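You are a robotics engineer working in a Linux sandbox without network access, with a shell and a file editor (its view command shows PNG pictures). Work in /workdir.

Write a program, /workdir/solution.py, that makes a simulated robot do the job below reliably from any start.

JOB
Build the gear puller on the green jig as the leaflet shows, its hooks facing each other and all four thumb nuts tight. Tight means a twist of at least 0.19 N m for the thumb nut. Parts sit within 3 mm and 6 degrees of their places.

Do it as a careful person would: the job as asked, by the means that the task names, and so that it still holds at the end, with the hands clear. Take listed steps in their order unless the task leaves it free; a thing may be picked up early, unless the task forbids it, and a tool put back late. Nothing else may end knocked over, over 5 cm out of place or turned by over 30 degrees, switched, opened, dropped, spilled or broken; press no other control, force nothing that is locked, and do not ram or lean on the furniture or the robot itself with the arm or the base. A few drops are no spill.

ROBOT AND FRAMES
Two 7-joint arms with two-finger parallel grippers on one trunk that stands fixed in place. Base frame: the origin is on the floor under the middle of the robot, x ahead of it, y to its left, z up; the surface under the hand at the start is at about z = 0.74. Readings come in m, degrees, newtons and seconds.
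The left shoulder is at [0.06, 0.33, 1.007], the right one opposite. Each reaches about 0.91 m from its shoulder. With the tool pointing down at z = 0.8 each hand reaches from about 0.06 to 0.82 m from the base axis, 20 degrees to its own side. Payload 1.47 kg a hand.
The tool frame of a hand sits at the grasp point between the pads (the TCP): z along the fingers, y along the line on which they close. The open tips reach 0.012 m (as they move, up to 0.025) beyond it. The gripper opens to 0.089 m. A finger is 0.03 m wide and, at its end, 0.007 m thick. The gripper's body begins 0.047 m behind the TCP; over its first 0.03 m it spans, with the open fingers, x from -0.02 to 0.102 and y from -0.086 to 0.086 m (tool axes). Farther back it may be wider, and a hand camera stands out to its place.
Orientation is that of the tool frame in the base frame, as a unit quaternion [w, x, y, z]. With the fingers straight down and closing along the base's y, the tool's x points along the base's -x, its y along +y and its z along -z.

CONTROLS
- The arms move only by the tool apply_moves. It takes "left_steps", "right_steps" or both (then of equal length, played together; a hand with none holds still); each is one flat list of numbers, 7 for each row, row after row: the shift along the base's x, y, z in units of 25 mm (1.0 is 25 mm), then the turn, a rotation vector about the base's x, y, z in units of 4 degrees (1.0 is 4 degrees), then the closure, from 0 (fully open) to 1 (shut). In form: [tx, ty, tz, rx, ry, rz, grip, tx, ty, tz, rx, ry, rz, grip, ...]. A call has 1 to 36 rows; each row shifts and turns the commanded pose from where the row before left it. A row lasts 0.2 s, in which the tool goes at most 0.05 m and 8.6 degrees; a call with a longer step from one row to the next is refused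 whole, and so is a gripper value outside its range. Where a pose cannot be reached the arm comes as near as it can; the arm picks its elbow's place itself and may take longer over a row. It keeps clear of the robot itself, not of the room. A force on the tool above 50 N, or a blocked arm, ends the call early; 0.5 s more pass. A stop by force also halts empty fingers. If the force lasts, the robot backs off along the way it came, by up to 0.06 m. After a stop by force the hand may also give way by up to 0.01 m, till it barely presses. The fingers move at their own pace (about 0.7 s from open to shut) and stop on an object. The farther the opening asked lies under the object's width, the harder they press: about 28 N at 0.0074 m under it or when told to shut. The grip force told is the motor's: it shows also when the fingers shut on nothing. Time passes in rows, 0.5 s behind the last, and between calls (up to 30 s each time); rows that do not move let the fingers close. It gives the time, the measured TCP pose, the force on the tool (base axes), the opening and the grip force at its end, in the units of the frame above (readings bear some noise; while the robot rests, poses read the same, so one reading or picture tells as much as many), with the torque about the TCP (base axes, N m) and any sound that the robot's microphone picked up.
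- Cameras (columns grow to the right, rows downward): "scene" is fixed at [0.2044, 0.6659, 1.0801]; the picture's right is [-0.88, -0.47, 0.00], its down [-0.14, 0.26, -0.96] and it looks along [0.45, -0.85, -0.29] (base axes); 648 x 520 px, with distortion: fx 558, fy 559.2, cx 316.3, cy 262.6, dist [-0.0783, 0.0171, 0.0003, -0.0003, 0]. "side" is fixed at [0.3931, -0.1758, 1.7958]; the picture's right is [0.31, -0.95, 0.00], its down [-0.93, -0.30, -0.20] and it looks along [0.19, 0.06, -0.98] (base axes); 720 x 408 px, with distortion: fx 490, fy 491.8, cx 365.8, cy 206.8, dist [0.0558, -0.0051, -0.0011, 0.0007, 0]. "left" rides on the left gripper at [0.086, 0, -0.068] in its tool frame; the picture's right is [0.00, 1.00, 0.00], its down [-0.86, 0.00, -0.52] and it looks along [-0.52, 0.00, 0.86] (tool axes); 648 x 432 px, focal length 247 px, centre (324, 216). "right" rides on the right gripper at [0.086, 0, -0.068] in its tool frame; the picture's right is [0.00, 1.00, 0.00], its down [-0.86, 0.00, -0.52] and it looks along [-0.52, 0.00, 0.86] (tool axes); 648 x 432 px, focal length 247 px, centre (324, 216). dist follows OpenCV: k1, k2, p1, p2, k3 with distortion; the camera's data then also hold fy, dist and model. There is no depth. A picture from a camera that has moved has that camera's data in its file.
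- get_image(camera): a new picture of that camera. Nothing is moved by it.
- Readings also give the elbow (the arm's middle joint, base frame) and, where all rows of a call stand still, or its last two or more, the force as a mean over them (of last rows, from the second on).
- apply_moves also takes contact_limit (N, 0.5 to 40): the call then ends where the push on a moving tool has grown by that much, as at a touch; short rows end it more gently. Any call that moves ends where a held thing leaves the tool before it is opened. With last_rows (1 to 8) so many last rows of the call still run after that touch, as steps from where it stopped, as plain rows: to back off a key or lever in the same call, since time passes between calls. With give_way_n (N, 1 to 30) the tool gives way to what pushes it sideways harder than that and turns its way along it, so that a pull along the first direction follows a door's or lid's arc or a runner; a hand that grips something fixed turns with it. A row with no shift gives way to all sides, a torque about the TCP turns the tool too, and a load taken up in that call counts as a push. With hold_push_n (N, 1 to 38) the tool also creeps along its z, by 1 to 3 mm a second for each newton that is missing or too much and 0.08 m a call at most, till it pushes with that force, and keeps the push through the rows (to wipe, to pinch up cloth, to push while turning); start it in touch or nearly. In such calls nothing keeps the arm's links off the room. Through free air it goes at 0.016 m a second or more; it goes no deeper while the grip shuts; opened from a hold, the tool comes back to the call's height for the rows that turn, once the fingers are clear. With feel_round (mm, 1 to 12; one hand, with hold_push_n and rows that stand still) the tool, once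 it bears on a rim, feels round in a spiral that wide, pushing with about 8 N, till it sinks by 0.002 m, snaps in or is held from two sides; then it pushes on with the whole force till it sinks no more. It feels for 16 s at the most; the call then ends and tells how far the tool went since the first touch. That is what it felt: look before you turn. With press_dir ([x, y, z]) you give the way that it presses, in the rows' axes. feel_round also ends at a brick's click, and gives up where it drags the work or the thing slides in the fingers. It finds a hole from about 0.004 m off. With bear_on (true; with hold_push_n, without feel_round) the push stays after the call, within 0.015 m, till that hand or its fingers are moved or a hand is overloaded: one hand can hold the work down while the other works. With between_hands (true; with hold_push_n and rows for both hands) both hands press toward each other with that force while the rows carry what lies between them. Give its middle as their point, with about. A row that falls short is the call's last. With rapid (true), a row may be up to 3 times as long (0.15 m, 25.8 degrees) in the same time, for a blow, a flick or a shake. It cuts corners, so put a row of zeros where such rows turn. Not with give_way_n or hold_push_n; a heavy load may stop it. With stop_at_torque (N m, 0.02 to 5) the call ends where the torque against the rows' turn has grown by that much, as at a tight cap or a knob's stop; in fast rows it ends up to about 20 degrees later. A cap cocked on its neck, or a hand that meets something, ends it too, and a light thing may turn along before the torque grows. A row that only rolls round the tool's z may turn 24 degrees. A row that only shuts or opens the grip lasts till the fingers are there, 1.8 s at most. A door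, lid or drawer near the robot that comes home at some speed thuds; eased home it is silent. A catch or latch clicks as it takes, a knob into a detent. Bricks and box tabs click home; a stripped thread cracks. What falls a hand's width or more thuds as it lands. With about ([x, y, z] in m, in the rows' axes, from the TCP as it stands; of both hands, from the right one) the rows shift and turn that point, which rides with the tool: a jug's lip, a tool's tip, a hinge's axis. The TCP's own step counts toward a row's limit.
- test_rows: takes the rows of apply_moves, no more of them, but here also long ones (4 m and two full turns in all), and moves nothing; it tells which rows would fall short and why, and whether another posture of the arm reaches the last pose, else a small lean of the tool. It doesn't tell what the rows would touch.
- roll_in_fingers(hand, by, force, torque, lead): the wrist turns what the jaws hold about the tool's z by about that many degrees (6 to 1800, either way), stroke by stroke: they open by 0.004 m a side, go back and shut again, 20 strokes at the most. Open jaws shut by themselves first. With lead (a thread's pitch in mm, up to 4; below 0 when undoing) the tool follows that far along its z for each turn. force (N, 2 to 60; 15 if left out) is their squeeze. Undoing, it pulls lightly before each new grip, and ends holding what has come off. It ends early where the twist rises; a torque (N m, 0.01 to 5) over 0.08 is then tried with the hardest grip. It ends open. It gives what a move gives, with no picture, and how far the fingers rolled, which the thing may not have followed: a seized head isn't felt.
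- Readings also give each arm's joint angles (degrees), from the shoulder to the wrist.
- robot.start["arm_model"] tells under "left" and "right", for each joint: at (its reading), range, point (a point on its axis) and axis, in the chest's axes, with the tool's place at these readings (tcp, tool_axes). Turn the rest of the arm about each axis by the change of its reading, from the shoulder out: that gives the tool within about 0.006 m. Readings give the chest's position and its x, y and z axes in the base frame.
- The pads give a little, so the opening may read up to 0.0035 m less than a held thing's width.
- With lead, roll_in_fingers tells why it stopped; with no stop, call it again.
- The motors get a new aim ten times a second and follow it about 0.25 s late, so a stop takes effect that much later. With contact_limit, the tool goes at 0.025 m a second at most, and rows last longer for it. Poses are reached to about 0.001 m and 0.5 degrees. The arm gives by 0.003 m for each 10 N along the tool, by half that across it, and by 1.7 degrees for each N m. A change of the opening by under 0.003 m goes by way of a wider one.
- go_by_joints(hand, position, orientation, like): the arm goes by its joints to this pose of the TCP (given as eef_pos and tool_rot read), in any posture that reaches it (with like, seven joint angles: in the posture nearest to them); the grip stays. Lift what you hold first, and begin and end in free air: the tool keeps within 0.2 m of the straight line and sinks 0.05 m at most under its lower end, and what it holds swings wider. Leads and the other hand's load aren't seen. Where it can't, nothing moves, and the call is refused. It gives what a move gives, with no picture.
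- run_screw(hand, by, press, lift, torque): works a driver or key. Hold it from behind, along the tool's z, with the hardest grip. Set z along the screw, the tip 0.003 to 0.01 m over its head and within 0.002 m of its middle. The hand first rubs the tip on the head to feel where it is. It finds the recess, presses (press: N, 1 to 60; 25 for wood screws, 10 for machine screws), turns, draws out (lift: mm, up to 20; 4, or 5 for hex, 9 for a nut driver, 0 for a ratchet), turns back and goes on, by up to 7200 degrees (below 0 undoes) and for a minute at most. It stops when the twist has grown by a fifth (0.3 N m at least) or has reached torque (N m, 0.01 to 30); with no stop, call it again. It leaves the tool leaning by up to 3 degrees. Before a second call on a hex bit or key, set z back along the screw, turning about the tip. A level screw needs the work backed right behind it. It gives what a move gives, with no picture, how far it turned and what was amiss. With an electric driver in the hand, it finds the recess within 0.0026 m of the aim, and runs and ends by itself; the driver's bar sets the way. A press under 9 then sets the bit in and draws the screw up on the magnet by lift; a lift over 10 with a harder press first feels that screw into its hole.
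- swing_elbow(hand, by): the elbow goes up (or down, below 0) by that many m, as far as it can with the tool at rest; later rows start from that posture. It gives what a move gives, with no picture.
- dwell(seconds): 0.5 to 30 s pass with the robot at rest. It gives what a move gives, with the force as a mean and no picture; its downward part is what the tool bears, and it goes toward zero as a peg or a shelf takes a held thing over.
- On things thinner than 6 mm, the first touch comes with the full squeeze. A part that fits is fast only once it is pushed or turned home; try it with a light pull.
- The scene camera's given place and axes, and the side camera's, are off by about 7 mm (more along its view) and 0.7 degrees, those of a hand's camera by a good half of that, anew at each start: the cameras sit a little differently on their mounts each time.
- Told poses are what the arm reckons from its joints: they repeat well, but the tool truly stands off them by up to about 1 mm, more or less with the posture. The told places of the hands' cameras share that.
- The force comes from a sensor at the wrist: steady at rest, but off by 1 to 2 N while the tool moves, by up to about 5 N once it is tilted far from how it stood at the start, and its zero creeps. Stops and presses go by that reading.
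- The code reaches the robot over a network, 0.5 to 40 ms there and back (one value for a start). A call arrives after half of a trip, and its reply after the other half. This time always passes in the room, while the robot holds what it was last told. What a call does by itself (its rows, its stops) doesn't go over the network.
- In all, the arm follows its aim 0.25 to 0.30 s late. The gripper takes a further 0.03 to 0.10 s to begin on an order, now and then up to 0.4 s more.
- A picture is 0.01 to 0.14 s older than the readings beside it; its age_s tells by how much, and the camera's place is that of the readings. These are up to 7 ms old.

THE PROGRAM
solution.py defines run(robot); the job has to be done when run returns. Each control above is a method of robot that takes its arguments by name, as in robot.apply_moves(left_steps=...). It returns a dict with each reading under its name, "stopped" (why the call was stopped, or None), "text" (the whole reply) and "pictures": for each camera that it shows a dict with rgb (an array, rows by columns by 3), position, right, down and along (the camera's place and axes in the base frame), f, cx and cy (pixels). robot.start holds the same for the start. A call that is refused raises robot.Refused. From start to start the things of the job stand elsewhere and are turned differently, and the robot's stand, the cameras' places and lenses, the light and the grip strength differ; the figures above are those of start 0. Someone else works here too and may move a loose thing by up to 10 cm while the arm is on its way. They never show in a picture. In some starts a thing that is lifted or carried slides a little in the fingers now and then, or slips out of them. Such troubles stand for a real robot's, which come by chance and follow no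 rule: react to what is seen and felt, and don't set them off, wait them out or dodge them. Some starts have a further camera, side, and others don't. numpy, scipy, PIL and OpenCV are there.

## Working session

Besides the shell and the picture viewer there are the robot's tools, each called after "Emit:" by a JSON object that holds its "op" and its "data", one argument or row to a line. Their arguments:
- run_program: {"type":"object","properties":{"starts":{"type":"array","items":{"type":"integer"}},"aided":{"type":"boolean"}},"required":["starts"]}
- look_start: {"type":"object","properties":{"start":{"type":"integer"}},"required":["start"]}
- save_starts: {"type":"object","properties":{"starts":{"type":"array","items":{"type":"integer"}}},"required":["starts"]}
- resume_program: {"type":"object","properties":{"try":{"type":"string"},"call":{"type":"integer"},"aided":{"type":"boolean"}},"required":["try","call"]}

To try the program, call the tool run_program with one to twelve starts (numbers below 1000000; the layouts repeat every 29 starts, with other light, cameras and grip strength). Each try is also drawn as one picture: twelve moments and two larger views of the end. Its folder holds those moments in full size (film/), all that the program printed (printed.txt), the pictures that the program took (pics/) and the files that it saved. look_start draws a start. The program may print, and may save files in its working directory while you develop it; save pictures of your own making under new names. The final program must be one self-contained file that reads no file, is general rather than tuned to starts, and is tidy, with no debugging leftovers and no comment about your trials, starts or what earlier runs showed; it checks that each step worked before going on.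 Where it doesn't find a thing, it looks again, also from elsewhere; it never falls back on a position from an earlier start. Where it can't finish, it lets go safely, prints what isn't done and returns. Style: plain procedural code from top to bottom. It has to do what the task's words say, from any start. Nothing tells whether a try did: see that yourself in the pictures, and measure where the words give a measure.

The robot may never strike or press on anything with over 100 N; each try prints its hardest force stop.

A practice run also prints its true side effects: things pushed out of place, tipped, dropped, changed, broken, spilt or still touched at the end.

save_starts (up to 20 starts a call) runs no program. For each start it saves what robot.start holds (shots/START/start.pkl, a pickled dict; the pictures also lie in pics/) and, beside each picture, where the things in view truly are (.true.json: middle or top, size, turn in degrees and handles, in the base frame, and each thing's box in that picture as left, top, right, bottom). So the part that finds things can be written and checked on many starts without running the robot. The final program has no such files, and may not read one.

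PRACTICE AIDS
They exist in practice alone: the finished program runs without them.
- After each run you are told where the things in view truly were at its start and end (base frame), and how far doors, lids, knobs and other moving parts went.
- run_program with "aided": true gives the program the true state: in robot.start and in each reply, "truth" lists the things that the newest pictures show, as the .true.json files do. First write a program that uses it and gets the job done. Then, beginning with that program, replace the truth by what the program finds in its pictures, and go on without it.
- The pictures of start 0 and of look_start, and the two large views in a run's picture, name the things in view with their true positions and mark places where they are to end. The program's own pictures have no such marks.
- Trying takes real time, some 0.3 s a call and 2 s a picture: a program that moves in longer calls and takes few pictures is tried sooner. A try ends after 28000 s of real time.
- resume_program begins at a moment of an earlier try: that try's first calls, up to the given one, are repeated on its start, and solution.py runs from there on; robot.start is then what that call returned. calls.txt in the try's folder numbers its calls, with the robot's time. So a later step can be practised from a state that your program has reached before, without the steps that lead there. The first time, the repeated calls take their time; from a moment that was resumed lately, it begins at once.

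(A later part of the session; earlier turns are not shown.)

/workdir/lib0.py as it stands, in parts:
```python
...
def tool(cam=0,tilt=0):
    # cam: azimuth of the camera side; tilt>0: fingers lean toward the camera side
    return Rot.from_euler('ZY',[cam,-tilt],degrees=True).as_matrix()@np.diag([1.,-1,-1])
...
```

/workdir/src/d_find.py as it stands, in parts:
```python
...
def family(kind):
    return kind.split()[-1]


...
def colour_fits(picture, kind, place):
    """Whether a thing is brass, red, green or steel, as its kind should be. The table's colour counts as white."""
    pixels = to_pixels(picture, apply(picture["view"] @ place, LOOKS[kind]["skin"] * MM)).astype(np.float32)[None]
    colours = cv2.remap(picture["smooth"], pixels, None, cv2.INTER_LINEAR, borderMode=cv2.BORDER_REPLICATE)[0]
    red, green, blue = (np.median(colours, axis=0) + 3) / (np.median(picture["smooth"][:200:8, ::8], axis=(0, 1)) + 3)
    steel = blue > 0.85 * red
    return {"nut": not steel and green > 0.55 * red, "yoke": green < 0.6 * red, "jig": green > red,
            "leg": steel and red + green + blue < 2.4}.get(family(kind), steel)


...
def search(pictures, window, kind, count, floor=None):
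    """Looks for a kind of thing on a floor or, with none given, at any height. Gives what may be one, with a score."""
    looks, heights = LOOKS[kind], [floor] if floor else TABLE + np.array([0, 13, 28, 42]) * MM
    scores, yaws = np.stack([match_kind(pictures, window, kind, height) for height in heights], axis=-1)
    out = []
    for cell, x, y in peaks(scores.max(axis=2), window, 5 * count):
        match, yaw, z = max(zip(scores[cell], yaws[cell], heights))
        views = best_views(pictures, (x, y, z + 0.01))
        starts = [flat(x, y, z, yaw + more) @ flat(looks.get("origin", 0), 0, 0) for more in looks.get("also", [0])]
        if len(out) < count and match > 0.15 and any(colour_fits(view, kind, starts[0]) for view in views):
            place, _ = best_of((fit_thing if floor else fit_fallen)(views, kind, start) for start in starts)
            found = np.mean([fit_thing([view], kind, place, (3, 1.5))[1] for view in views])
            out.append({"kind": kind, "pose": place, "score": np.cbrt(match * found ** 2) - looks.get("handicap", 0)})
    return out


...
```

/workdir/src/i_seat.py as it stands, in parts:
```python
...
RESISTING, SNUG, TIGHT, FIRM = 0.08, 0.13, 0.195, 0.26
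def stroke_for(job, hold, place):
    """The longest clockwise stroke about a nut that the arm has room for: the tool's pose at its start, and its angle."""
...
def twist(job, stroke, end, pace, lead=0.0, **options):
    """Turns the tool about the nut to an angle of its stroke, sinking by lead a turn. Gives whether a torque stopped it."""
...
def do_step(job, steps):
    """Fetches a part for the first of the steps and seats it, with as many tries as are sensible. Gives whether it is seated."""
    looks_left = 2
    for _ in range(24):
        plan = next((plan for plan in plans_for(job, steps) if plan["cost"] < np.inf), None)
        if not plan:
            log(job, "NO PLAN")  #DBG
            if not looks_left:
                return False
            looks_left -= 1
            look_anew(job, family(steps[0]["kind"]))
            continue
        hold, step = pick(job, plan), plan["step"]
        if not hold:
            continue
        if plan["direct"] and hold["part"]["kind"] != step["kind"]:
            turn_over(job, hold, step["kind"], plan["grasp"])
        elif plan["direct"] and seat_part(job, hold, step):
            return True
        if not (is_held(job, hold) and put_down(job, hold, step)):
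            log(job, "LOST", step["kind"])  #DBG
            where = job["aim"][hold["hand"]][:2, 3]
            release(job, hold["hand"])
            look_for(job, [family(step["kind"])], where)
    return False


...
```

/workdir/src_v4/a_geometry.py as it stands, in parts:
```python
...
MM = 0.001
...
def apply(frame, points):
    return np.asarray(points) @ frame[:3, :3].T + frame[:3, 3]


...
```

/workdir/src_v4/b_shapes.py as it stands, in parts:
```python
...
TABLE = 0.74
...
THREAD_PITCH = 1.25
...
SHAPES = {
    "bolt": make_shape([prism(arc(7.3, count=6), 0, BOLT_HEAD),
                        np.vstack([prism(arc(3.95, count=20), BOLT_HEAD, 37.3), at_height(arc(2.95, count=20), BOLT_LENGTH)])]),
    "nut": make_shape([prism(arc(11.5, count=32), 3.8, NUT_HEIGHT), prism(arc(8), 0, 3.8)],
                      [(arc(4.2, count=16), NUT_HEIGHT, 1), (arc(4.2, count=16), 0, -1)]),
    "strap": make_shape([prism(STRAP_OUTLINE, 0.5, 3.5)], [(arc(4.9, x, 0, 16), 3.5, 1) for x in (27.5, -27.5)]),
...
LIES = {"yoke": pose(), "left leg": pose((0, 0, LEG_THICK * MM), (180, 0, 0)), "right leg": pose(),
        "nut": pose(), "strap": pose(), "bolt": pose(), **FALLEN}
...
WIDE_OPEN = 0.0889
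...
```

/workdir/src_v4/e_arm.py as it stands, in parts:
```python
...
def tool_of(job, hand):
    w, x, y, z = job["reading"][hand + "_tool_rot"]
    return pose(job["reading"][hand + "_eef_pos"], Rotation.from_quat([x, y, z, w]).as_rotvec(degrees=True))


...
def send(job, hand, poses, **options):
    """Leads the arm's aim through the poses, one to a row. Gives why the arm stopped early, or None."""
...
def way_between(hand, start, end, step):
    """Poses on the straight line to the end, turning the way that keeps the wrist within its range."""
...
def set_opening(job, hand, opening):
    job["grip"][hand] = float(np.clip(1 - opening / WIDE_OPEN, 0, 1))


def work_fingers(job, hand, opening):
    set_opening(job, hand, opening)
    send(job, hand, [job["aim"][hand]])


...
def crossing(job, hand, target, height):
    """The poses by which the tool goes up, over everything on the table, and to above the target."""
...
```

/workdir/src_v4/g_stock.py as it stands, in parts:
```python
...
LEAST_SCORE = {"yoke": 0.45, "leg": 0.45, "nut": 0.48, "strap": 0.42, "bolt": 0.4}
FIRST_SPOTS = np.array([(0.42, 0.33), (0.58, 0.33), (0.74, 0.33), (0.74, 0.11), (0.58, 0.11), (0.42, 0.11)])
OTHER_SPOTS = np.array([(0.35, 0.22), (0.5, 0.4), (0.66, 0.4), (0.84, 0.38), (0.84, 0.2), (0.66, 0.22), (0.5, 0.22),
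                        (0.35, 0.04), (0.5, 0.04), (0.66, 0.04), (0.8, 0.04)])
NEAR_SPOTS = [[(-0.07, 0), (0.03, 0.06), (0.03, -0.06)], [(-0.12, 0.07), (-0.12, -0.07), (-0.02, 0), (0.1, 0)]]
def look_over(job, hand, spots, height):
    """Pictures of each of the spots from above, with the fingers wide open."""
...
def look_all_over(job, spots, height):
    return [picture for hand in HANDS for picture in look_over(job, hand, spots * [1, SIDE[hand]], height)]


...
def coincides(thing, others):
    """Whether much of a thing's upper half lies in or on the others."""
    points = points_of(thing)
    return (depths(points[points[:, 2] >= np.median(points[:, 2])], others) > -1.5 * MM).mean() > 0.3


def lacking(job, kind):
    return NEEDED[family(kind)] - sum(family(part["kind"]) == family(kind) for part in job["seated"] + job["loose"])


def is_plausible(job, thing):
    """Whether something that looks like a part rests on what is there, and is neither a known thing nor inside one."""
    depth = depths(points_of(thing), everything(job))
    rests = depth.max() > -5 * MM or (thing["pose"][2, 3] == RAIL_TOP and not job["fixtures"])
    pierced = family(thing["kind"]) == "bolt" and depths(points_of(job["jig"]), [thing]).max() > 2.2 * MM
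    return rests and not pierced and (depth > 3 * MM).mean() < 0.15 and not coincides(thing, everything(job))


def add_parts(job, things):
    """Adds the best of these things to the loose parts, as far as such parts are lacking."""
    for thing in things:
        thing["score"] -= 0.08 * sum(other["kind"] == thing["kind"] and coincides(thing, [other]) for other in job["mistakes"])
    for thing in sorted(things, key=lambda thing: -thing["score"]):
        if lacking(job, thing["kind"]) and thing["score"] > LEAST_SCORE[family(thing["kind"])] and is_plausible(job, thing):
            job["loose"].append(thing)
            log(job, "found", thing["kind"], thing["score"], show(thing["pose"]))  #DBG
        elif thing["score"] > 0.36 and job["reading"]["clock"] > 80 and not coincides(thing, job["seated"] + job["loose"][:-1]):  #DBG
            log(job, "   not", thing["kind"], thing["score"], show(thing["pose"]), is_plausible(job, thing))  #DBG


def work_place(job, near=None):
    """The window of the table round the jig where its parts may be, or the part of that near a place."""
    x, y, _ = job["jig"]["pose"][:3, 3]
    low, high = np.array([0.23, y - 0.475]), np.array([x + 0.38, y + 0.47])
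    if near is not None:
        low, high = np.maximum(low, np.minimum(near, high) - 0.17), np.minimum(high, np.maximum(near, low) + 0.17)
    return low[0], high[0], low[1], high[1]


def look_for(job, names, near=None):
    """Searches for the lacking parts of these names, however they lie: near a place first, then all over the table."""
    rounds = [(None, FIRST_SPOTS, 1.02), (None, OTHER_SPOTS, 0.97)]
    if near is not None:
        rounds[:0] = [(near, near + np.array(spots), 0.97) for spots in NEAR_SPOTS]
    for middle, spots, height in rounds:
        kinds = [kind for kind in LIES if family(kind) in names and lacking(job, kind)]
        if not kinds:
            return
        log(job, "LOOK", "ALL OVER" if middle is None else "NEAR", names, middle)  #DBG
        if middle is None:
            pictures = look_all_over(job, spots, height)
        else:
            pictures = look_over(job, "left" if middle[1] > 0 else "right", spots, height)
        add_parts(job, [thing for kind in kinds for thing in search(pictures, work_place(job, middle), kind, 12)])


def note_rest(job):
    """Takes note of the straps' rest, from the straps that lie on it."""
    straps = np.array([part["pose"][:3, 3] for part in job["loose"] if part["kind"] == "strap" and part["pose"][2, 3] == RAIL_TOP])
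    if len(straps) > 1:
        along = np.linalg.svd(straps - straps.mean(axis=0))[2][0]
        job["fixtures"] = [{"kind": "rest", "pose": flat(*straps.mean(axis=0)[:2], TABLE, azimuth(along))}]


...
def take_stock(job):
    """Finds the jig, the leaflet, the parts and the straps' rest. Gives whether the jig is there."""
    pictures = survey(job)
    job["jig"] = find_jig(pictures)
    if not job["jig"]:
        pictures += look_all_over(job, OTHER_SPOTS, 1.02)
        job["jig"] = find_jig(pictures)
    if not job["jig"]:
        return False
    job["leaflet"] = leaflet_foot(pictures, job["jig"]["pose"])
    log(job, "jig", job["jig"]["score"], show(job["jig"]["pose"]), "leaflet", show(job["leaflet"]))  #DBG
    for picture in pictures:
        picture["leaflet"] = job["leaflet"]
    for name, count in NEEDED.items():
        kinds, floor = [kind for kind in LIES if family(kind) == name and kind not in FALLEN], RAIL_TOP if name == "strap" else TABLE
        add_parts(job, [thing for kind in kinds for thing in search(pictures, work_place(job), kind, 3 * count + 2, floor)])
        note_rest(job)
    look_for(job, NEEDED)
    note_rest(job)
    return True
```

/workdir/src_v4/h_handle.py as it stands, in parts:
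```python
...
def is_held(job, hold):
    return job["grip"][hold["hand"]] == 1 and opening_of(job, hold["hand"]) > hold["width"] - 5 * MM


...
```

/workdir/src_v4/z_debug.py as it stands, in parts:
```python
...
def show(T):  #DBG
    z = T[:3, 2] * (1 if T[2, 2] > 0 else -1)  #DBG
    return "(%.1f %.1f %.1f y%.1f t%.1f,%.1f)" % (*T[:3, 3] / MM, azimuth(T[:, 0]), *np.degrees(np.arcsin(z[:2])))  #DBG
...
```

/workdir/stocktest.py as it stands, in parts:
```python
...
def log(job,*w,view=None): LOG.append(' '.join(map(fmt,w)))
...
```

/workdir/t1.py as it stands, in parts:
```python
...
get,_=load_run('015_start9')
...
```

```bash
cd /workdir && python3 - <<'EOF'
s=open('src/d_find.py').read()
s=s.replace('''"leg": steel and red + green + blue < 2.4}.get(family(kind), steel)''','''"leg": steel and green < 0.8}.get(family(kind), steel and green > 0.3)''')
s=s.replace('''            out.append({"kind": kind, "pose": place, "score": np.cbrt(match * found ** 2) - looks.get("handicap", 0)})''','''            score = np.cbrt(match * found ** 2) - looks.get("handicap", 0) - 0.07 * (len(views) == 1)
            out.append({"kind": kind, "pose": place, "score": score})''')
open('src/d_find.py','w').write(s)
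s=open('src/g_stock.py').read()
old=s[s.index("def add_parts"):s.index("def work_place")]
new='''def add_parts(job, things, margin):
    """Adds the best of these things to the loose parts, as far as such parts are lacking and they score well by this margin."""
    def merit(thing):
        doubts = sum(other["kind"] == thing["kind"] and coincides(thing, [other]) for other in job["mistakes"])
        return thing["score"] - 0.08 * doubts - LEAST_SCORE[family(thing["kind"])]

    for thing in sorted(things, key=merit, reverse=True):
        if lacking(job, thing["kind"]) and merit(thing) > margin and is_plausible(job, thing):
            job["loose"].append(thing)
            log(job, "found", thing["kind"], thing["score"], show(thing["pose"]))  #DBG
        elif thing["score"] > 0.42 and job["reading"]["clock"] > 80 and not coincides(thing, job["seated"] + job["loose"]):  #DBG
            log(job, "   not", thing["kind"], thing["score"], show(thing["pose"]), is_plausible(job, thing))  #DBG


'''
s=s.replace(old,new)
old=s[s.index("def look_for"):s.index("def note_rest")]
new='''def look_for(job, names, near=None):
    """Searches for the lacking parts of these names, however they lie: near a place first, then all over the table.

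    Something that looks only a little like a part is taken for it when nothing better has turned up.
    """
    rounds, things = [(None, FIRST_SPOTS, 1.02, 0.03), (None, OTHER_SPOTS, 0.97, 0)], []
    if near is not None:
        rounds[:0] = [(near, near + np.array(spots), 0.97, margin) for spots, margin in zip(NEAR_SPOTS, (0.1, 0.05))]
    for middle, spots, height, margin in rounds:
        kinds = [kind for kind in LIES if family(kind) in names and lacking(job, kind)]
        if not kinds:
            return
        log(job, "LOOK", "ALL OVER" if middle is None else "NEAR", names, middle)  #DBG
        if middle is None:
            pictures = look_all_over(job, spots, height)
        else:
            pictures = look_over(job, "left" if middle[1] > 0 else "right", spots, height)
        things += [thing for kind in kinds for thing in search(pictures, work_place(job, middle), kind, 12)]
        add_parts(job, things, margin)


'''
s=s.replace(old,new)
s=s.replace("3 * count + 2, floor)])","3 * count + 2, floor)], 0.05)")
open('src/g_stock.py','w').write(s)
s=open('src/i_seat.py').read()
s=s.replace("looks_left = 2","looks_left = 3"); open('src/i_seat.py','w').write(s)
EOF
cat > exp_drop.py <<'EOF'


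import zlib
real_carry = carry
def carry(job, hold, target):
    "practice only: lets go of the part on the way now and then, to exercise the recovery"
    if "rng" not in job: job["rng"] = np.random.default_rng(zlib.crc32(job["robot"].start["pictures"]["left"]["rgb"].tobytes())); job["forced"] = 0
    rng, hand, corners = job["rng"], hold["hand"], SHAPES[hold["part"]["kind"]]["corners"]
    hanging = max(tool[2, 3] - apply(tool @ hold["held"], corners)[:, 2].min() for tool in (job["aim"][hand], target))
    way = crossing(job, hand, target, TABLE + 0.06 + hanging + hold["sag"])
    if not way or not is_held(job, hold) or job["forced"] >= 7 or rng.random() > {"bolt": .25, "nut": .3, "strap": .25}.get(family(hold["part"]["kind"]), .45):
        return real_carry(job, hold, target)
    poses = [job["aim"][hand]]
    for t in [*way, target]: poses += way_between(hand, poses[-1], t, 0.03)
    n = int(rng.integers(1, len(poses)))
    job["forced"] += 1
    if n > 1: send(job, hand, poses[1:n])
    set_opening(job, hand, min(hold["width"] + 0.008, WIDE_OPEN))
    send(job, hand, poses[n:n + 2])
    log(job, "FORCED DROP", hold["part"]["kind"], n, len(poses), show(tool_of(job, hand)))
    work_fingers(job, hand, 0)
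    return False
def screw_down(job, hold, place, high):
    "practice only: two turns instead of the whole thread"
    stroke = {**stroke_for(job, hold, place), "high": high}
    twist(job, stroke, stroke["angle"], stroke["pace"], THREAD_PITCH * MM, stop_at_torque=RESISTING)
    return True
EOF
R=$(ls runs | grep '^015_start'); (python3 stocktest.py $(echo $R | cut -d' ' -f1-6) 014_start13 > ps1.txt 2>&1; python3 droptest.py 015_start7  014_start26 >> ps1.txt ) & (python3 stocktest.py $(echo $R | cut -d' ' -f7-12); python3 droptest.py 014_start2 014_start15) > ps2.txt 2>&1; wait; cat ps1.txt ps2.txt | cut -c1-130 | grep -v " leg 0.[34]"
```

```text
015_start10 10s lack [] y0.74 l0.67 l0.65 n0.73 n0.72 n0.70 n0.68 s0.69 s0.67 s0.66 s0.62 b0.65 b0.61 b0.60 b0.60
015_start11 10s lack [] y0.73 l0.74 l0.73 n0.79 n0.77 n0.77 n0.74 s0.60 s0.60 s0.59 s0.55 b0.68 b0.67 b0.60 b0.57
015_start14 10s lack [] y0.74 l0.72 l0.69 n0.78 n0.78 n0.77 n0.77 s0.68 s0.67 s0.66 s0.64 b0.73 b0.69 b0.68 b0.64
015_start16 10s lack [] y0.77 l0.76 l0.68 n0.77 n0.75 n0.75 n0.70 s0.62 s0.61 s0.59 s0.58 b0.71 b0.64 b0.64 b0.59
015_start20 10s lack [] y0.75 l0.72 l0.69 n0.77 n0.77 n0.76 n0.70 s0.65 s0.61 s0.60 s0.59 b0.70 b0.70 b0.68 b0.66
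015_start22 9s lack [] y0.70 l0.71 l0.67 n0.79 n0.68 n0.64 n0.58 s0.65 s0.65 s0.64 s0.61 b0.72 b0.69 b0.68 b0.58
014_start13 9s lack [] y0.74 l0.72 l0.69 n0.83 n0.79 n0.78 n0.73 s0.59 s0.55 s0.55 s0.50 b0.65 b0.62 b0.60 b0.57
015_start7 82.2 #12 bolt 4s TRUE [([0.517, 0.401, 0.745], 95)]
      lying bolt 0.68 True d2.1 (515.3 401.2 740.0 y-138.0 t0.0,0.0) 0.46/0.47/0.48 0.49/0.49/0.43 0.52/0.54/0.56
      lying bolt 0.40 True d216.5 (630.0 218.3 748.0 y155.3 t15.5,-0.9) 0.08/0.09/0.12 0.11/0.12/0.15 0.14/0.16/0.21
015_start7 190.9 #21 bolt 4s TRUE []
      lying bolt 0.45 True d9000.0 (614.7 124.6 740.0 y-0.9 t0.0,0.0) 0.48/0.48/0.47
      lying bolt 0.43 True d9000.0 (635.0 123.2 738.7 y174.6 t25.9,9.8) 0.50/0.49/0.49 0.61/0.62/0.61
      lying bolt 0.40 True d9000.0 (626.4 123.8 739.1 y-2.2 t5.0,7.0) 0.51/0.51/0.51
      bolt 0.39 True d9000.0 (888.6 198.9 745.2 y11.1 t22.7,-0.1) 1.14/1.17/1.27 1.18/1.21/1.31
015_start7 299.4 #34 strap 2s TRUE [([0.672, 0.14, 0.742], 0)]
      strap 0.72 True d0.6 (671.7 140.4 740.0 y159.2 t0.0,0.0) 1.13/1.17/1.32 1.28/1.34/1.50 0.97/1.04/1.15
      strap 0.41 True d13.3 (684.6 135.5 740.0 y159.0 t0.0,0.0) 0.85/0.88/0.97 1.06/1.11/1.21 0.84/0.90/0.98
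015_start7 842.2 #68 nut 3s TRUE [([0.625, -0.103, 0.748], 0)]
      nut 0.83 True d1.2 (624.5 -102.0 740.0 y0.0 t0.0,0.0) 1.32/1.25/0.58 0.96/0.77/0.30 1.30/1.25/0.56
      upturned nut 0.58 True d4.0 (624.2 -101.8 744.3 y0.3 t2.4,0.4) 1.31/1.26/0.59 0.84/0.68/0.28 1.16/0.99/0.45
      lying nut 0.37 True d2.7 (624.3 -103.4 736.3 y168.2 t5.4,-2.3) 1.23/1.12/0.50 0.81/0.64/0.27 1.12/0.94/0.41
014_start26 132.9 #18 bolt 5s TRUE [([0.546, -0.038, 0.757], 97)]
      lying bolt 0.51 True d1.6 (545.8 -37.6 752.0 y104.8 t0.0,0.0) 0.47/0.54/0.57 0.32/0.34/0.36 0.22/0.24/0.24
014_start26 376.7 #44 strap 2s TRUE [([0.646, -0.058, 0.754], 0)]
      strap 0.72 True d0.6 (645.9 -58.6 752.0 y157.6 t0.0,0.0) 1.18/1.21/1.34 1.21/1.24/1.37 0.78/0.82/0.90
      strap 0.42 True d95.8 (553.1 -41.7 769.3 y0.7 t0.4,-9.9) 0.33/0.48/0.46 0.63/0.70/0.67 0.14/0.22/0.18
      strap 0.41 True d14.3 (632.6 -53.0 752.0 y157.3 t0.0,0.0) 0.82/0.87/0.96 0.79/0.82/0.90 0.54/0.62/0.65
      strap 0.40 True d142.1 (561.8 -170.2 770.9 y-1.3 t2.4,-23.4) 0.70/0.75/0.94 0.46/0.51/0.64 0.67/0.74/0.93
015_start23 10s lack [] y0.76 l0.71 l0.67 n0.77 n0.76 n0.76 n0.74 s0.66 s0.66 s0.65 s0.64 b0.72 b0.69 b0.69 b0.50
015_start25 11s lack [] y0.73 l0.75 l0.74 n0.78 n0.78 n0.76 n0.75 s0.63 s0.62 s0.61 s0.59 b0.65 b0.65 b0.64 b0.61
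015_start28 9s lack [] y0.75 l0.73 l0.71 n0.74 n0.73 n0.72 n0.71 s0.62 s0.61 s0.60 s0.60 b0.63 b0.62 b0.59 b0.57
015_start5 10s lack [] y0.72 l0.67 l0.66 n0.69 n0.69 n0.63 n0.62 s0.56 s0.55 s0.55 s0.54 b0.55 b0.54 b0.54 b0.51
015_start7 10s lack [] y0.74 l0.73 l0.69 n0.80 n0.76 n0.76 n0.76 s0.66 s0.64 s0.63 s0.59 b0.72 b0.71 b0.68 b0.67
015_start9 10s lack [] y0.73 l0.69 l0.64 n0.76 n0.74 n0.73 n0.68 s0.55 s0.55 s0.54 s0.54 b0.60 b0.60 b0.57 b0.52
014_start2 85.2 #12 bolt 4s TRUE [([0.553, 0.059, 0.745], 95)]
      lying bolt 0.57 True d2.1 (554.1 58.7 740.0 y75.1 t0.0,0.0) 0.54/0.56/0.58 0.67/0.68/0.71
014_start2 150.7 #17 bolt 4s TRUE [([0.547, 0.038, 0.745], 95)]
      lying bolt 0.58 True d1.6 (546.6 37.5 740.0 y-135.5 t0.0,0.0) 0.47/0.48/0.51 0.57/0.60/0.69 0.49/0.52/0.57
      lying bolt 0.40 True d99.3 (644.8 23.8 740.0 y-179.2 t0.0,0.0) 0.68/0.69/0.68 0.37/0.39/0.35 0.78/0.80/0.84
014_start2 499.9 #50 strap 2s TRUE []
014_start2 537.8 #54 strap 1s TRUE [([0.635, 0.148, 0.742], 0)]
      strap 0.58 True d0.2 (635.1 147.9 740.0 y107.4 t0.0,0.0) 0.89/0.92/1.03 0.66/0.71/0.77 0.68/0.70/0.78
014_start15 317.9 #37 leg 12s TRUE [([0.744, 0.076, 0.748], 0)]
      right leg 0.69 True d0.8 (705.7 99.0 740.0 y156.1 t0.0,0.0) 0.43/0.46/0.55 0.34/0.37/0.45 0.41/0.44/0.53
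      left leg 0.59 True d10.5 (706.2 98.8 740.0 y156.1 t0.0,0.0) 0.34/0.37/0.45 0.43/0.46/0.55 0.41/0.44/0.53
```

```bash
cd /workdir && ls && wc -l src/*.py && cat exp_drop.py && cat build.py
```

```text
boltstat.py
build.py
dev1.py
dev2.py
dev3.py
drops.py
dropsim.py
droptest.py
exp_drop.py
exp_nut.py
exp_ratchet.py
exp_turn.py
exp_weak.py
fallsim.py
far.py
geo.py
heldstat.py
ht.py
jigs.pkl
kin0.py
layouts.py
leafchk.py
lib0.py
logv.sh
look.py
mounts.pkl
off.py
pics
plansim.py
ps1.txt
ps2.txt
runs
shots
show_truth.py
solution.py
src
src_v1
src_v2
src_v3
src_v4
start0
stocktest.py
t1.py
t2.py
torq.py
view.py
  148 src/a_geometry.py
   86 src/b_shapes.py
   94 src/c_fit.py
  282 src/d_find.py
  206 src/e_arm.py
  234 src/f_plan.py
  152 src/g_stock.py
  157 src/h_handle.py
  268 src/i_seat.py
   30 src/z_debug.py
 1657 total


import zlib
real_carry = carry
def carry(job, hold, target):
    "practice only: lets go of the part on the way now and then, to exercise the recovery"
    if "rng" not in job: job["rng"] = np.random.default_rng(zlib.crc32(job["robot"].start["pictures"]["left"]["rgb"].tobytes())); job["forced"] = 0
    rng, hand, corners = job["rng"], hold["hand"], SHAPES[hold["part"]["kind"]]["corners"]
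    hanging = max(tool[2, 3] - apply(tool @ hold["held"], corners)[:, 2].min() for tool in (job["aim"][hand], target))
    way = crossing(job, hand, target, TABLE + 0.06 + hanging + hold["sag"])
    if not way or not is_held(job, hold) or job["forced"] >= 7 or rng.random() > {"bolt": .25, "nut": .3, "strap": .25}.get(family(hold["part"]["kind"]), .45):
        return real_carry(job, hold, target)
    poses = [job["aim"][hand]]
    for t in [*way, target]: poses += way_between(hand, poses[-1], t, 0.03)
    n = int(rng.integers(1, len(poses)))
    job["forced"] += 1
    if n > 1: send(job, hand, poses[1:n])
    set_opening(job, hand, min(hold["width"] + 0.008, WIDE_OPEN))
    send(job, hand, poses[n:n + 2])
    log(job, "FORCED DROP", hold["part"]["kind"], n, len(poses), show(tool_of(job, hand)))
    work_fingers(job, hand, 0)
    return False
def screw_down(job, hold, place, high):
    "practice only: two turns instead of the whole thread"
    stroke = {**stroke_for(job, hold, place), "high": high}
    twist(job, stroke, stroke["angle"], stroke["pace"], THREAD_PITCH * MM, stop_at_torque=RESISTING)
    return True
import glob, sys
text=''.join(open(f).read() for f in sorted(glob.glob('/workdir/src/*.py')))
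if 'final' in sys.argv:
    text='\n'.join(l for l in text.split('\n') if not l.endswith('#DBG')).rstrip('\n')+'\n'
open('/workdir/solution.py','w').write(text); compile(text,'solution.py','exec'); print(len(text.split('\n')),'lines')
```

```bash
cd /workdir && cat src/a_geometry.py src/b_shapes.py src/c_fit.py
```

```text
from functools import lru_cache
from itertools import product

import cv2
import numpy as np
from scipy import fft
from scipy.spatial import ConvexHull
from scipy.spatial.distance import cdist
from scipy.spatial.transform import Rotation

MM = 0.001
UP = np.array([0.0, 0.0, 1.0])


# ---------------------------------------------------------------- poses (4 x 4 matrices)

def pose(at=(0, 0, 0), turn=(0, 0, 0)):
    """A pose from a place and a rotation vector in degrees."""
    out = np.eye(4)
    out[:3, :3] = cv2.Rodrigues(np.radians(np.array(turn, float)))[0]
    out[:3, 3] = at
    return out


def flat(x, y, z, yaw=0.0):
    return pose((x, y, z), (0, 0, yaw))


def inverse(frame):
    out = np.eye(4)
    out[:3, :3] = frame[:3, :3].T
    out[:3, 3] = -frame[:3, :3].T @ frame[:3, 3]
    return out


def apply(frame, points):
    return np.asarray(points) @ frame[:3, :3].T + frame[:3, 3]


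def shifted(frame, by):
    out = frame.copy()
    out[:3, 3] += by
    return out


def turn_between(start, end):
    """The rotation vector (degrees, outer axes) that turns one pose into another."""
    return Rotation.from_matrix(end[:3, :3] @ start[:3, :3].T).as_rotvec(degrees=True)


def azimuth(vector):
    return np.degrees(np.arctan2(vector[1], vector[0]))


def wrapped(angle, period=360):
    return (angle + period / 2) % period - period / 2


def length(vector):
    return np.linalg.norm(vector)


def unit(vector):
    return vector / np.linalg.norm(vector, axis=-1, keepdims=True)


def raised(frame, by):
    return shifted(frame, UP * by)


def swung(frame, point, angle):
    """A pose turned about the upright through a point."""
    return pose(point, UP * angle) @ pose(-point) @ frame


# ---------------------------------------------------------------- shapes, given in mm

def arc(radius, x=0.0, y=0.0, count=24, start=0.0, span=None):
    steps = np.arange(count) * (360 / count if span is None else span / (count - 1))
    angles = np.radians(start + steps)
    return np.column_stack([x + radius * np.cos(angles), y + radius * np.sin(angles)])


def oblong(x0, x1, y0, y1):
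    return np.array([[x0, y0], [x1, y0], [x1, y1], [x0, y1]], float)


def at_height(outline, z):
    return np.column_stack([outline, np.full(len(outline), z)])


def prism(outline, z0, z1):
    return np.vstack([at_height(outline, z0), at_height(outline, z1)])


def solid_shape(pieces):
    """Convex pieces as their faces' planes and their corners."""
    planes = [np.unique(ConvexHull(piece).equations.round(5), axis=0) * [1, 1, 1, MM] for piece in pieces]
    return {"solids": planes, "pieces": [piece * MM for piece in pieces], "corners": np.vstack(pieces) * MM}


def make_shape(pieces, holes=(), spacing=1.5):
    """Convex pieces and the rims of holes, as solids and as points along their edges.

    Each edge point has its direction and the normals of the two faces that meet there.
    """
    edges, shape = [], solid_shape(pieces)
    for number, piece in enumerate(pieces):
        hull = ConvexHull(piece)
        for face, (corners, beside) in enumerate(zip(hull.simplices, hull.neighbors)):
            for k, other in enumerate(beside):
                first, second = hull.equations[face, :3], hull.equations[other, :3]
                if other > face and first @ second < 0.9999:
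                    edges.append((piece[corners[k - 1]], piece[corners[k - 2]], first, second, number))
    for outline, z, normal in holes:
        rim = at_height(outline, z)
        for a, b in zip(rim, np.roll(rim, -1, axis=0)):
            edges.append((a, b, normal * UP, unit(np.cross(UP, b - a)), -1))
    rows = []
    for a, b, first, second, number in edges:
        count = max(1, round(length(b - a) / spacing))
        for share in (np.arange(count) + 0.5) / count:
            rows.append([*(a + share * (b - a)), *unit(b - a), *first, *second, length(b - a) / count, number])
    rows = np.array(rows)
    for number, solid in enumerate(shape["solids"]):
        covered = (rows[:, :3] * MM @ solid[:, :3].T + solid[:, 3]).max(axis=1) < 0.1 * MM
        rows = rows[~covered | (rows[:, 13] == number) | (rows[:, 13] < 0)]
    return {"points": rows[:, :3] * MM, "along": rows[:, 3:6], "first": rows[:, 6:9], "second": rows[:, 9:12],
            "weight": rows[:, 12] / spacing, **shape}


def wire_shape(lines):
    """A shape of straight edges that always show, each given as (start, end, number of points) and mirrored in y."""
    points, along = [], []
    for (start, end, count), mirror in product(lines, np.array([[1, 1, 1], [1, -1, 1]])):
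        points += list(np.linspace(start * mirror, end * mirror, 2 * count + 1)[1::2])
        along += [unit(end * mirror - start * mirror)] * count
    facing = np.tile([1.0, 0, 0], (len(points), 1))
    return {"points": np.array(points) * MM, "along": np.array(along), "first": facing, "second": -facing,
            "weight": np.ones(len(points)), "solids": []}


def placed_shape(shape, frame):
    """The same shape, given in a frame in which it has this pose."""
    return {"weight": shape["weight"], "solids": [solid @ inverse(frame) for solid in shape["solids"]],
            "pieces": [apply(frame, piece) for piece in shape["pieces"]],
            **{key: apply(frame, shape[key]) for key in ("points", "corners")},
            **{key: shape[key] @ frame[:3, :3].T for key in ("along", "first", "second")}}


# ---------------------------------------------------------------- the parts, the jig and the gripper

TABLE = 0.74
JIG_TOP = 0.752
FAR_POCKET, NEAR_POCKET = np.array([64.5, 32.0]), np.array([15.0, 56.0])
BOLT_HEAD, BOLT_LENGTH, STRAP_THICK, LEG_THICK, NUT_HEIGHT = 5.3, 39.3, 4.0, 16.0, 15.0
RAIL_TOP = 0.755
FLOORS = (TABLE, JIG_TOP, RAIL_TOP)
LEAFLET_WIDTH, LEAFLET_SLOPE = 0.42, 2.55
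THREAD_PITCH = 1.25


def across_x(radius, x, z):
    return np.column_stack([np.full(16, x), arc(radius, count=16) + [0, z]])


def leg_shape():
    """A leg with its eye at the origin, its shank along -x and its hook towards +y."""
    shank = np.vstack([arc(9.3, count=17, start=-100, span=200), [[-12, 8.1], [-85, 5.3], [-85, -5.3], [-12, -8.1]]])
    foot = np.array([[-85, 5.3], [-92.2, 19.3], [-94.6, 19.0], [-96.6, -1.8], [-91.6, -5.4], [-85, -5.3]])
    return make_shape([prism(outline, 0.5, 15.5) for outline in (shank, foot)],
                      [(arc(5.1, count=16), 16, 1), (arc(5.1, count=16), 0, -1)])


def jig_shape():
    pieces, holes = [prism(oblong(-86, 86, -84, 84), -12, 0)], []
    for side in (1, -1):
        pieces.append(prism(oblong(-56, -44, side * 40, side * 76), 0, 4))
        for y in (45.7, 70.3):
            pieces.append(np.vstack([at_height(arc(3, -50, side * y, 12), 4), at_height(arc(2, -50, side * y, 12), 14)]))
        for x, y in (FAR_POCKET, NEAR_POCKET):
            holes.append((arc(8.78, x, side * y, 6, 30), 0, 1))
    return make_shape(pieces, holes, 2.0)


STRAP_OUTLINE = np.vstack([arc(10, 27.5, 0, 13, -90, 180), arc(10, -27.5, 0, 13, 90, 180)])
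YOKE_OUTLINE = np.vstack([arc(9.8, 0, 32, 13, 5, 170), [[-13, 9.5], [-13, -9.5]],
                          arc(9.8, 0, -32, 13, 185, 170), [[13, -9.5], [13, 9.5]]])
SHAPES = {
    "bolt": make_shape([prism(arc(7.3, count=6), 0, BOLT_HEAD),
                        np.vstack([prism(arc(3.95, count=20), BOLT_HEAD, 37.3), at_height(arc(2.95, count=20), BOLT_LENGTH)])]),
    "nut": make_shape([prism(arc(11.5, count=32), 3.8, NUT_HEIGHT), prism(arc(8), 0, 3.8)],
                      [(arc(4.2, count=16), NUT_HEIGHT, 1), (arc(4.2, count=16), 0, -1)]),
    "strap": make_shape([prism(STRAP_OUTLINE, 0.5, 3.5)], [(arc(4.9, x, 0, 16), 3.5, 1) for x in (27.5, -27.5)]),
    "yoke": make_shape([prism(YOKE_OUTLINE, 0.4, 15.5),
                        np.vstack([across_x(0.5, -68, 8), across_x(5.2, -58, 8), across_x(5.2, 52.2, 8)]),
                        prism(oblong(52.2, 65.7, -6.6, 6.6), 1.4, 14.6)],
                       [(arc(5.1, 0, y, 16), 16, 1) for y in (32, -32)]),
    "leg": leg_shape(),
    "jig": jig_shape(),
    "rest": make_shape([prism(oblong(-100, 100, -25, 25), 0, 5)] + [prism(oblong(-100, 100, y, y + 8), 5, 14.4) for y in (-20, 12)]),
}

# The ways in which a part may lie, as its pose over the floor. A kind's last word names the part.
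FALLEN = {"lying bolt": pose((-0.020, 0, 0.0069), (0, 94.5, 0)) @ flat(0, 0, 0, 30),
          "lying nut": pose((-0.0095, 0, 0.0116), (0, 90, 0)),
          "upturned nut": pose((0, 0, NUT_HEIGHT * MM), (0, 180, 0)),
          "hook-up leg": pose((0, 0, 0.0093), (0, -2.4, 0)) @ pose((0, 0.008, 0), (90, 0, 0)),
          "hook-down leg": pose((0, 0, 0.0093), (0, 6.2, 0)) @ pose((0, -0.008, 0), (-90, 0, 0))}
LIES = {"yoke": pose(), "left leg": pose((0, 0, LEG_THICK * MM), (180, 0, 0)), "right leg": pose(),
        "nut": pose(), "strap": pose(), "bolt": pose(), **FALLEN}
SHAPES.update({kind: placed_shape(SHAPES[kind.split()[-1]], frame) for kind, frame in LIES.items()})

MOUNT = pose((0.0862, 0, -0.0676))
MOUNT[:3, :3] = np.transpose([[0, 1, 0], [-0.85587, 0, -0.5172], [-0.5172, 0, 0.85587]])
WIDE_OPEN = 0.0889


def tip_reach(opening):
    """How far the fingertips reach beyond the TCP at this opening."""
    return np.sqrt(0.055 ** 2 - (opening / 2 - 0.009) ** 2) - 0.030


def finger_pieces(opening):
    """The fingers, their links and the palm as convex pieces, in mm in the tool's frame."""
    pad, tip = opening / 2 / MM, tip_reach(opening) / MM
    pieces = [prism(oblong(-38, 38, -60, 60), -140, -51)]
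    for side in (1, -1):
        pieces.append(prism(oblong(-15.5, 15.5, side * pad, side * (pad + 7)), tip - 38, tip))
        pieces.append(prism(oblong(-8, 8, side * (pad + 1), side * (pad + 14.5)), tip - 42, tip - 14))
        pieces.append(np.vstack([at_height(oblong(-16, 16, side * (pad + 1), side * (pad + 15)), tip - 40),
                                 at_height(oblong(-16, 16, side * (pad + 3), side * (pad + 29)), tip - 58),
                                 at_height(oblong(-20, 20, side * 10, side * 58), -75)]))
    return pieces


# ---------------------------------------------------------------- fitting shapes to the edges in pictures

def to_pixels(picture, points):
    """Pixels of points that are given in the camera's frame."""
    return points[..., :2] / np.maximum(points[..., 2:], MM) * picture["f"] + picture["centre"]


def hidden(points, eye, solids, margin):
    """Which points have one of the solids, grown by the margin, between them and the eye."""
    out = np.zeros(len(points), bool)
    for solid in solids:
        room = margin - points @ solid[:, :3].T - solid[:, 3]
        rate = (eye - points) @ solid[:, :3].T
        share = room / np.where(np.abs(rate) < 1e-9, 1e-9, rate)
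        enter = np.where(rate <= -1e-9, share, 0).max(axis=1, initial=0)
        leave = np.where(rate > -1e-9, share, 1).min(axis=1, initial=1)
        out |= enter < leave
    return out


def visible_edges(picture, shape, frame, blockers):
    """The edge points that show when the shape has this pose in the camera's frame."""
    eye = inverse(frame)[:3, 3]
    sight = unit(eye - shape["points"])
    first, second = (sight * shape["first"]).sum(axis=1), (sight * shape["second"]).sum(axis=1)
    sharp = (shape["first"] * shape["second"]).sum(axis=1) < 0.6
    outline = first * second < 0
    shown = np.flatnonzero(outline | (sharp & (first > 0) & (second > 0)))
    shown = shown[~hidden(shape["points"][shown], eye, shape["solids"], -0.3 * MM)]
    seen = apply(frame, shape["points"][shown])
    pixels = to_pixels(picture, seen)
    keep = ((pixels > 3) & (pixels < np.array(picture["rgb"].shape[1::-1]) - 4)).all(axis=1)
    for other, place in blockers:
        back = inverse(place)
        keep[keep] = ~hidden(apply(back, seen[keep]), back[:3, 3], other["solids"], 0.8 * MM)
    return shown[keep]


def find_edges(picture, shape, frame, shown, span):
    """Looks across each shown edge point for steps in colour, up to span pixels off."""
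    points = shape["points"][shown]
    pixels = to_pixels(picture, apply(frame, points))
    run = to_pixels(picture, apply(frame, points + MM * shape["along"][shown])) - pixels
    along = unit(run + 1e-9)
    across = along[:, ::-1] * [1, -1]
    offsets = np.arange(-span - 1.5, span + 1.6, 0.5)
    grid = pixels[:, None] + offsets[:, None] * across[:, None]
    colour = sum(cv2.remap(picture["smooth"], (grid + side * along[:, None]).astype(np.float32), None,
                           cv2.INTER_CUBIC, borderMode=cv2.BORDER_REPLICATE) for side in (-0.8, 0, 0.8)) / 3
    step = np.linalg.norm(colour[:, 2:] - colour[:, :-2], axis=2)
    left, middle, right = step[:, :-2], step[:, 1:-1], step[:, 2:]
    peak = (middle > left) & (middle >= right)
    where = offsets[2:-2] + 0.25 * (right - left) / np.maximum(2 * middle - left - right, 1e-6)
    contrast = middle / (colour[:, 2:-2].mean(axis=2) + 40)
    strength = np.where(peak, contrast ** 2 / (contrast ** 2 + 0.1 ** 2), 0)
    weight = shape["weight"][shown] * np.minimum(np.linalg.norm(run, axis=1), 2.0)
    return pixels, across, np.where(peak, where, 0), strength, weight


def fit(terms, spread, spans=(4, 2, 1.5)):
    """Finds the values that lay shapes on their edges in pictures.

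    A term is (picture, shape, function from the values to the pose in the camera's frame, blockers).
    The values start at zero and are expected within spread. Gives the values, the share of each
    term's edges that was found, and the values' standard errors.
    """
    spread = np.array(spread, float)
    values, nudges = np.zeros(len(spread)), np.diag(spread) * 0.01
    for span in spans:
        slopes, offers, strengths, weights, owners = [], [], [], [], []
        for number, (picture, shape, frame_of, blockers) in enumerate(terms):
            frame = frame_of(values)
            shown = visible_edges(picture, shape, frame, blockers)
            if len(shown):
                pixels, across, where, strength, weight = find_edges(picture, shape, frame, shown, span)
                moved = [to_pixels(picture, apply(frame_of(values + n), shape["points"][shown])) for n in nudges]
                slopes.append(((np.array(moved) - pixels) * across).sum(axis=2).T * 100)
                offers.append(where), strengths.append(strength), weights.append(weight)
                owners.append(np.full(len(shown), number))
        if not slopes:
            return values, np.zeros(len(terms)), spread
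        slope, offer, strength, weight, owner = map(np.concatenate, (slopes, offers, strengths, weights, owners))
        change, rows = np.zeros(len(spread)), np.arange(len(slope))
        for width in np.geomspace(span * 0.6, max(0.5, span * 0.25), 5):
            support = strength * np.exp(-0.5 * ((offer - (slope @ change)[:, None]) / width) ** 2)
            best = support.argmax(axis=1)
            trust = support[rows, best] * weight
            normal = slope.T @ (slope * trust[:, None]) + np.eye(len(spread)) * 2
            change = np.linalg.solve(normal, slope.T @ (offer[rows, best] * trust) - 2 * values / spread)
        values = values + change * spread
    found = np.bincount(owner, trust, len(terms)) / np.maximum(np.bincount(owner, weight, len(terms)), 1e-6)
    return values, found, np.sqrt(2 * np.diag(np.linalg.inv(normal))) * spread
```

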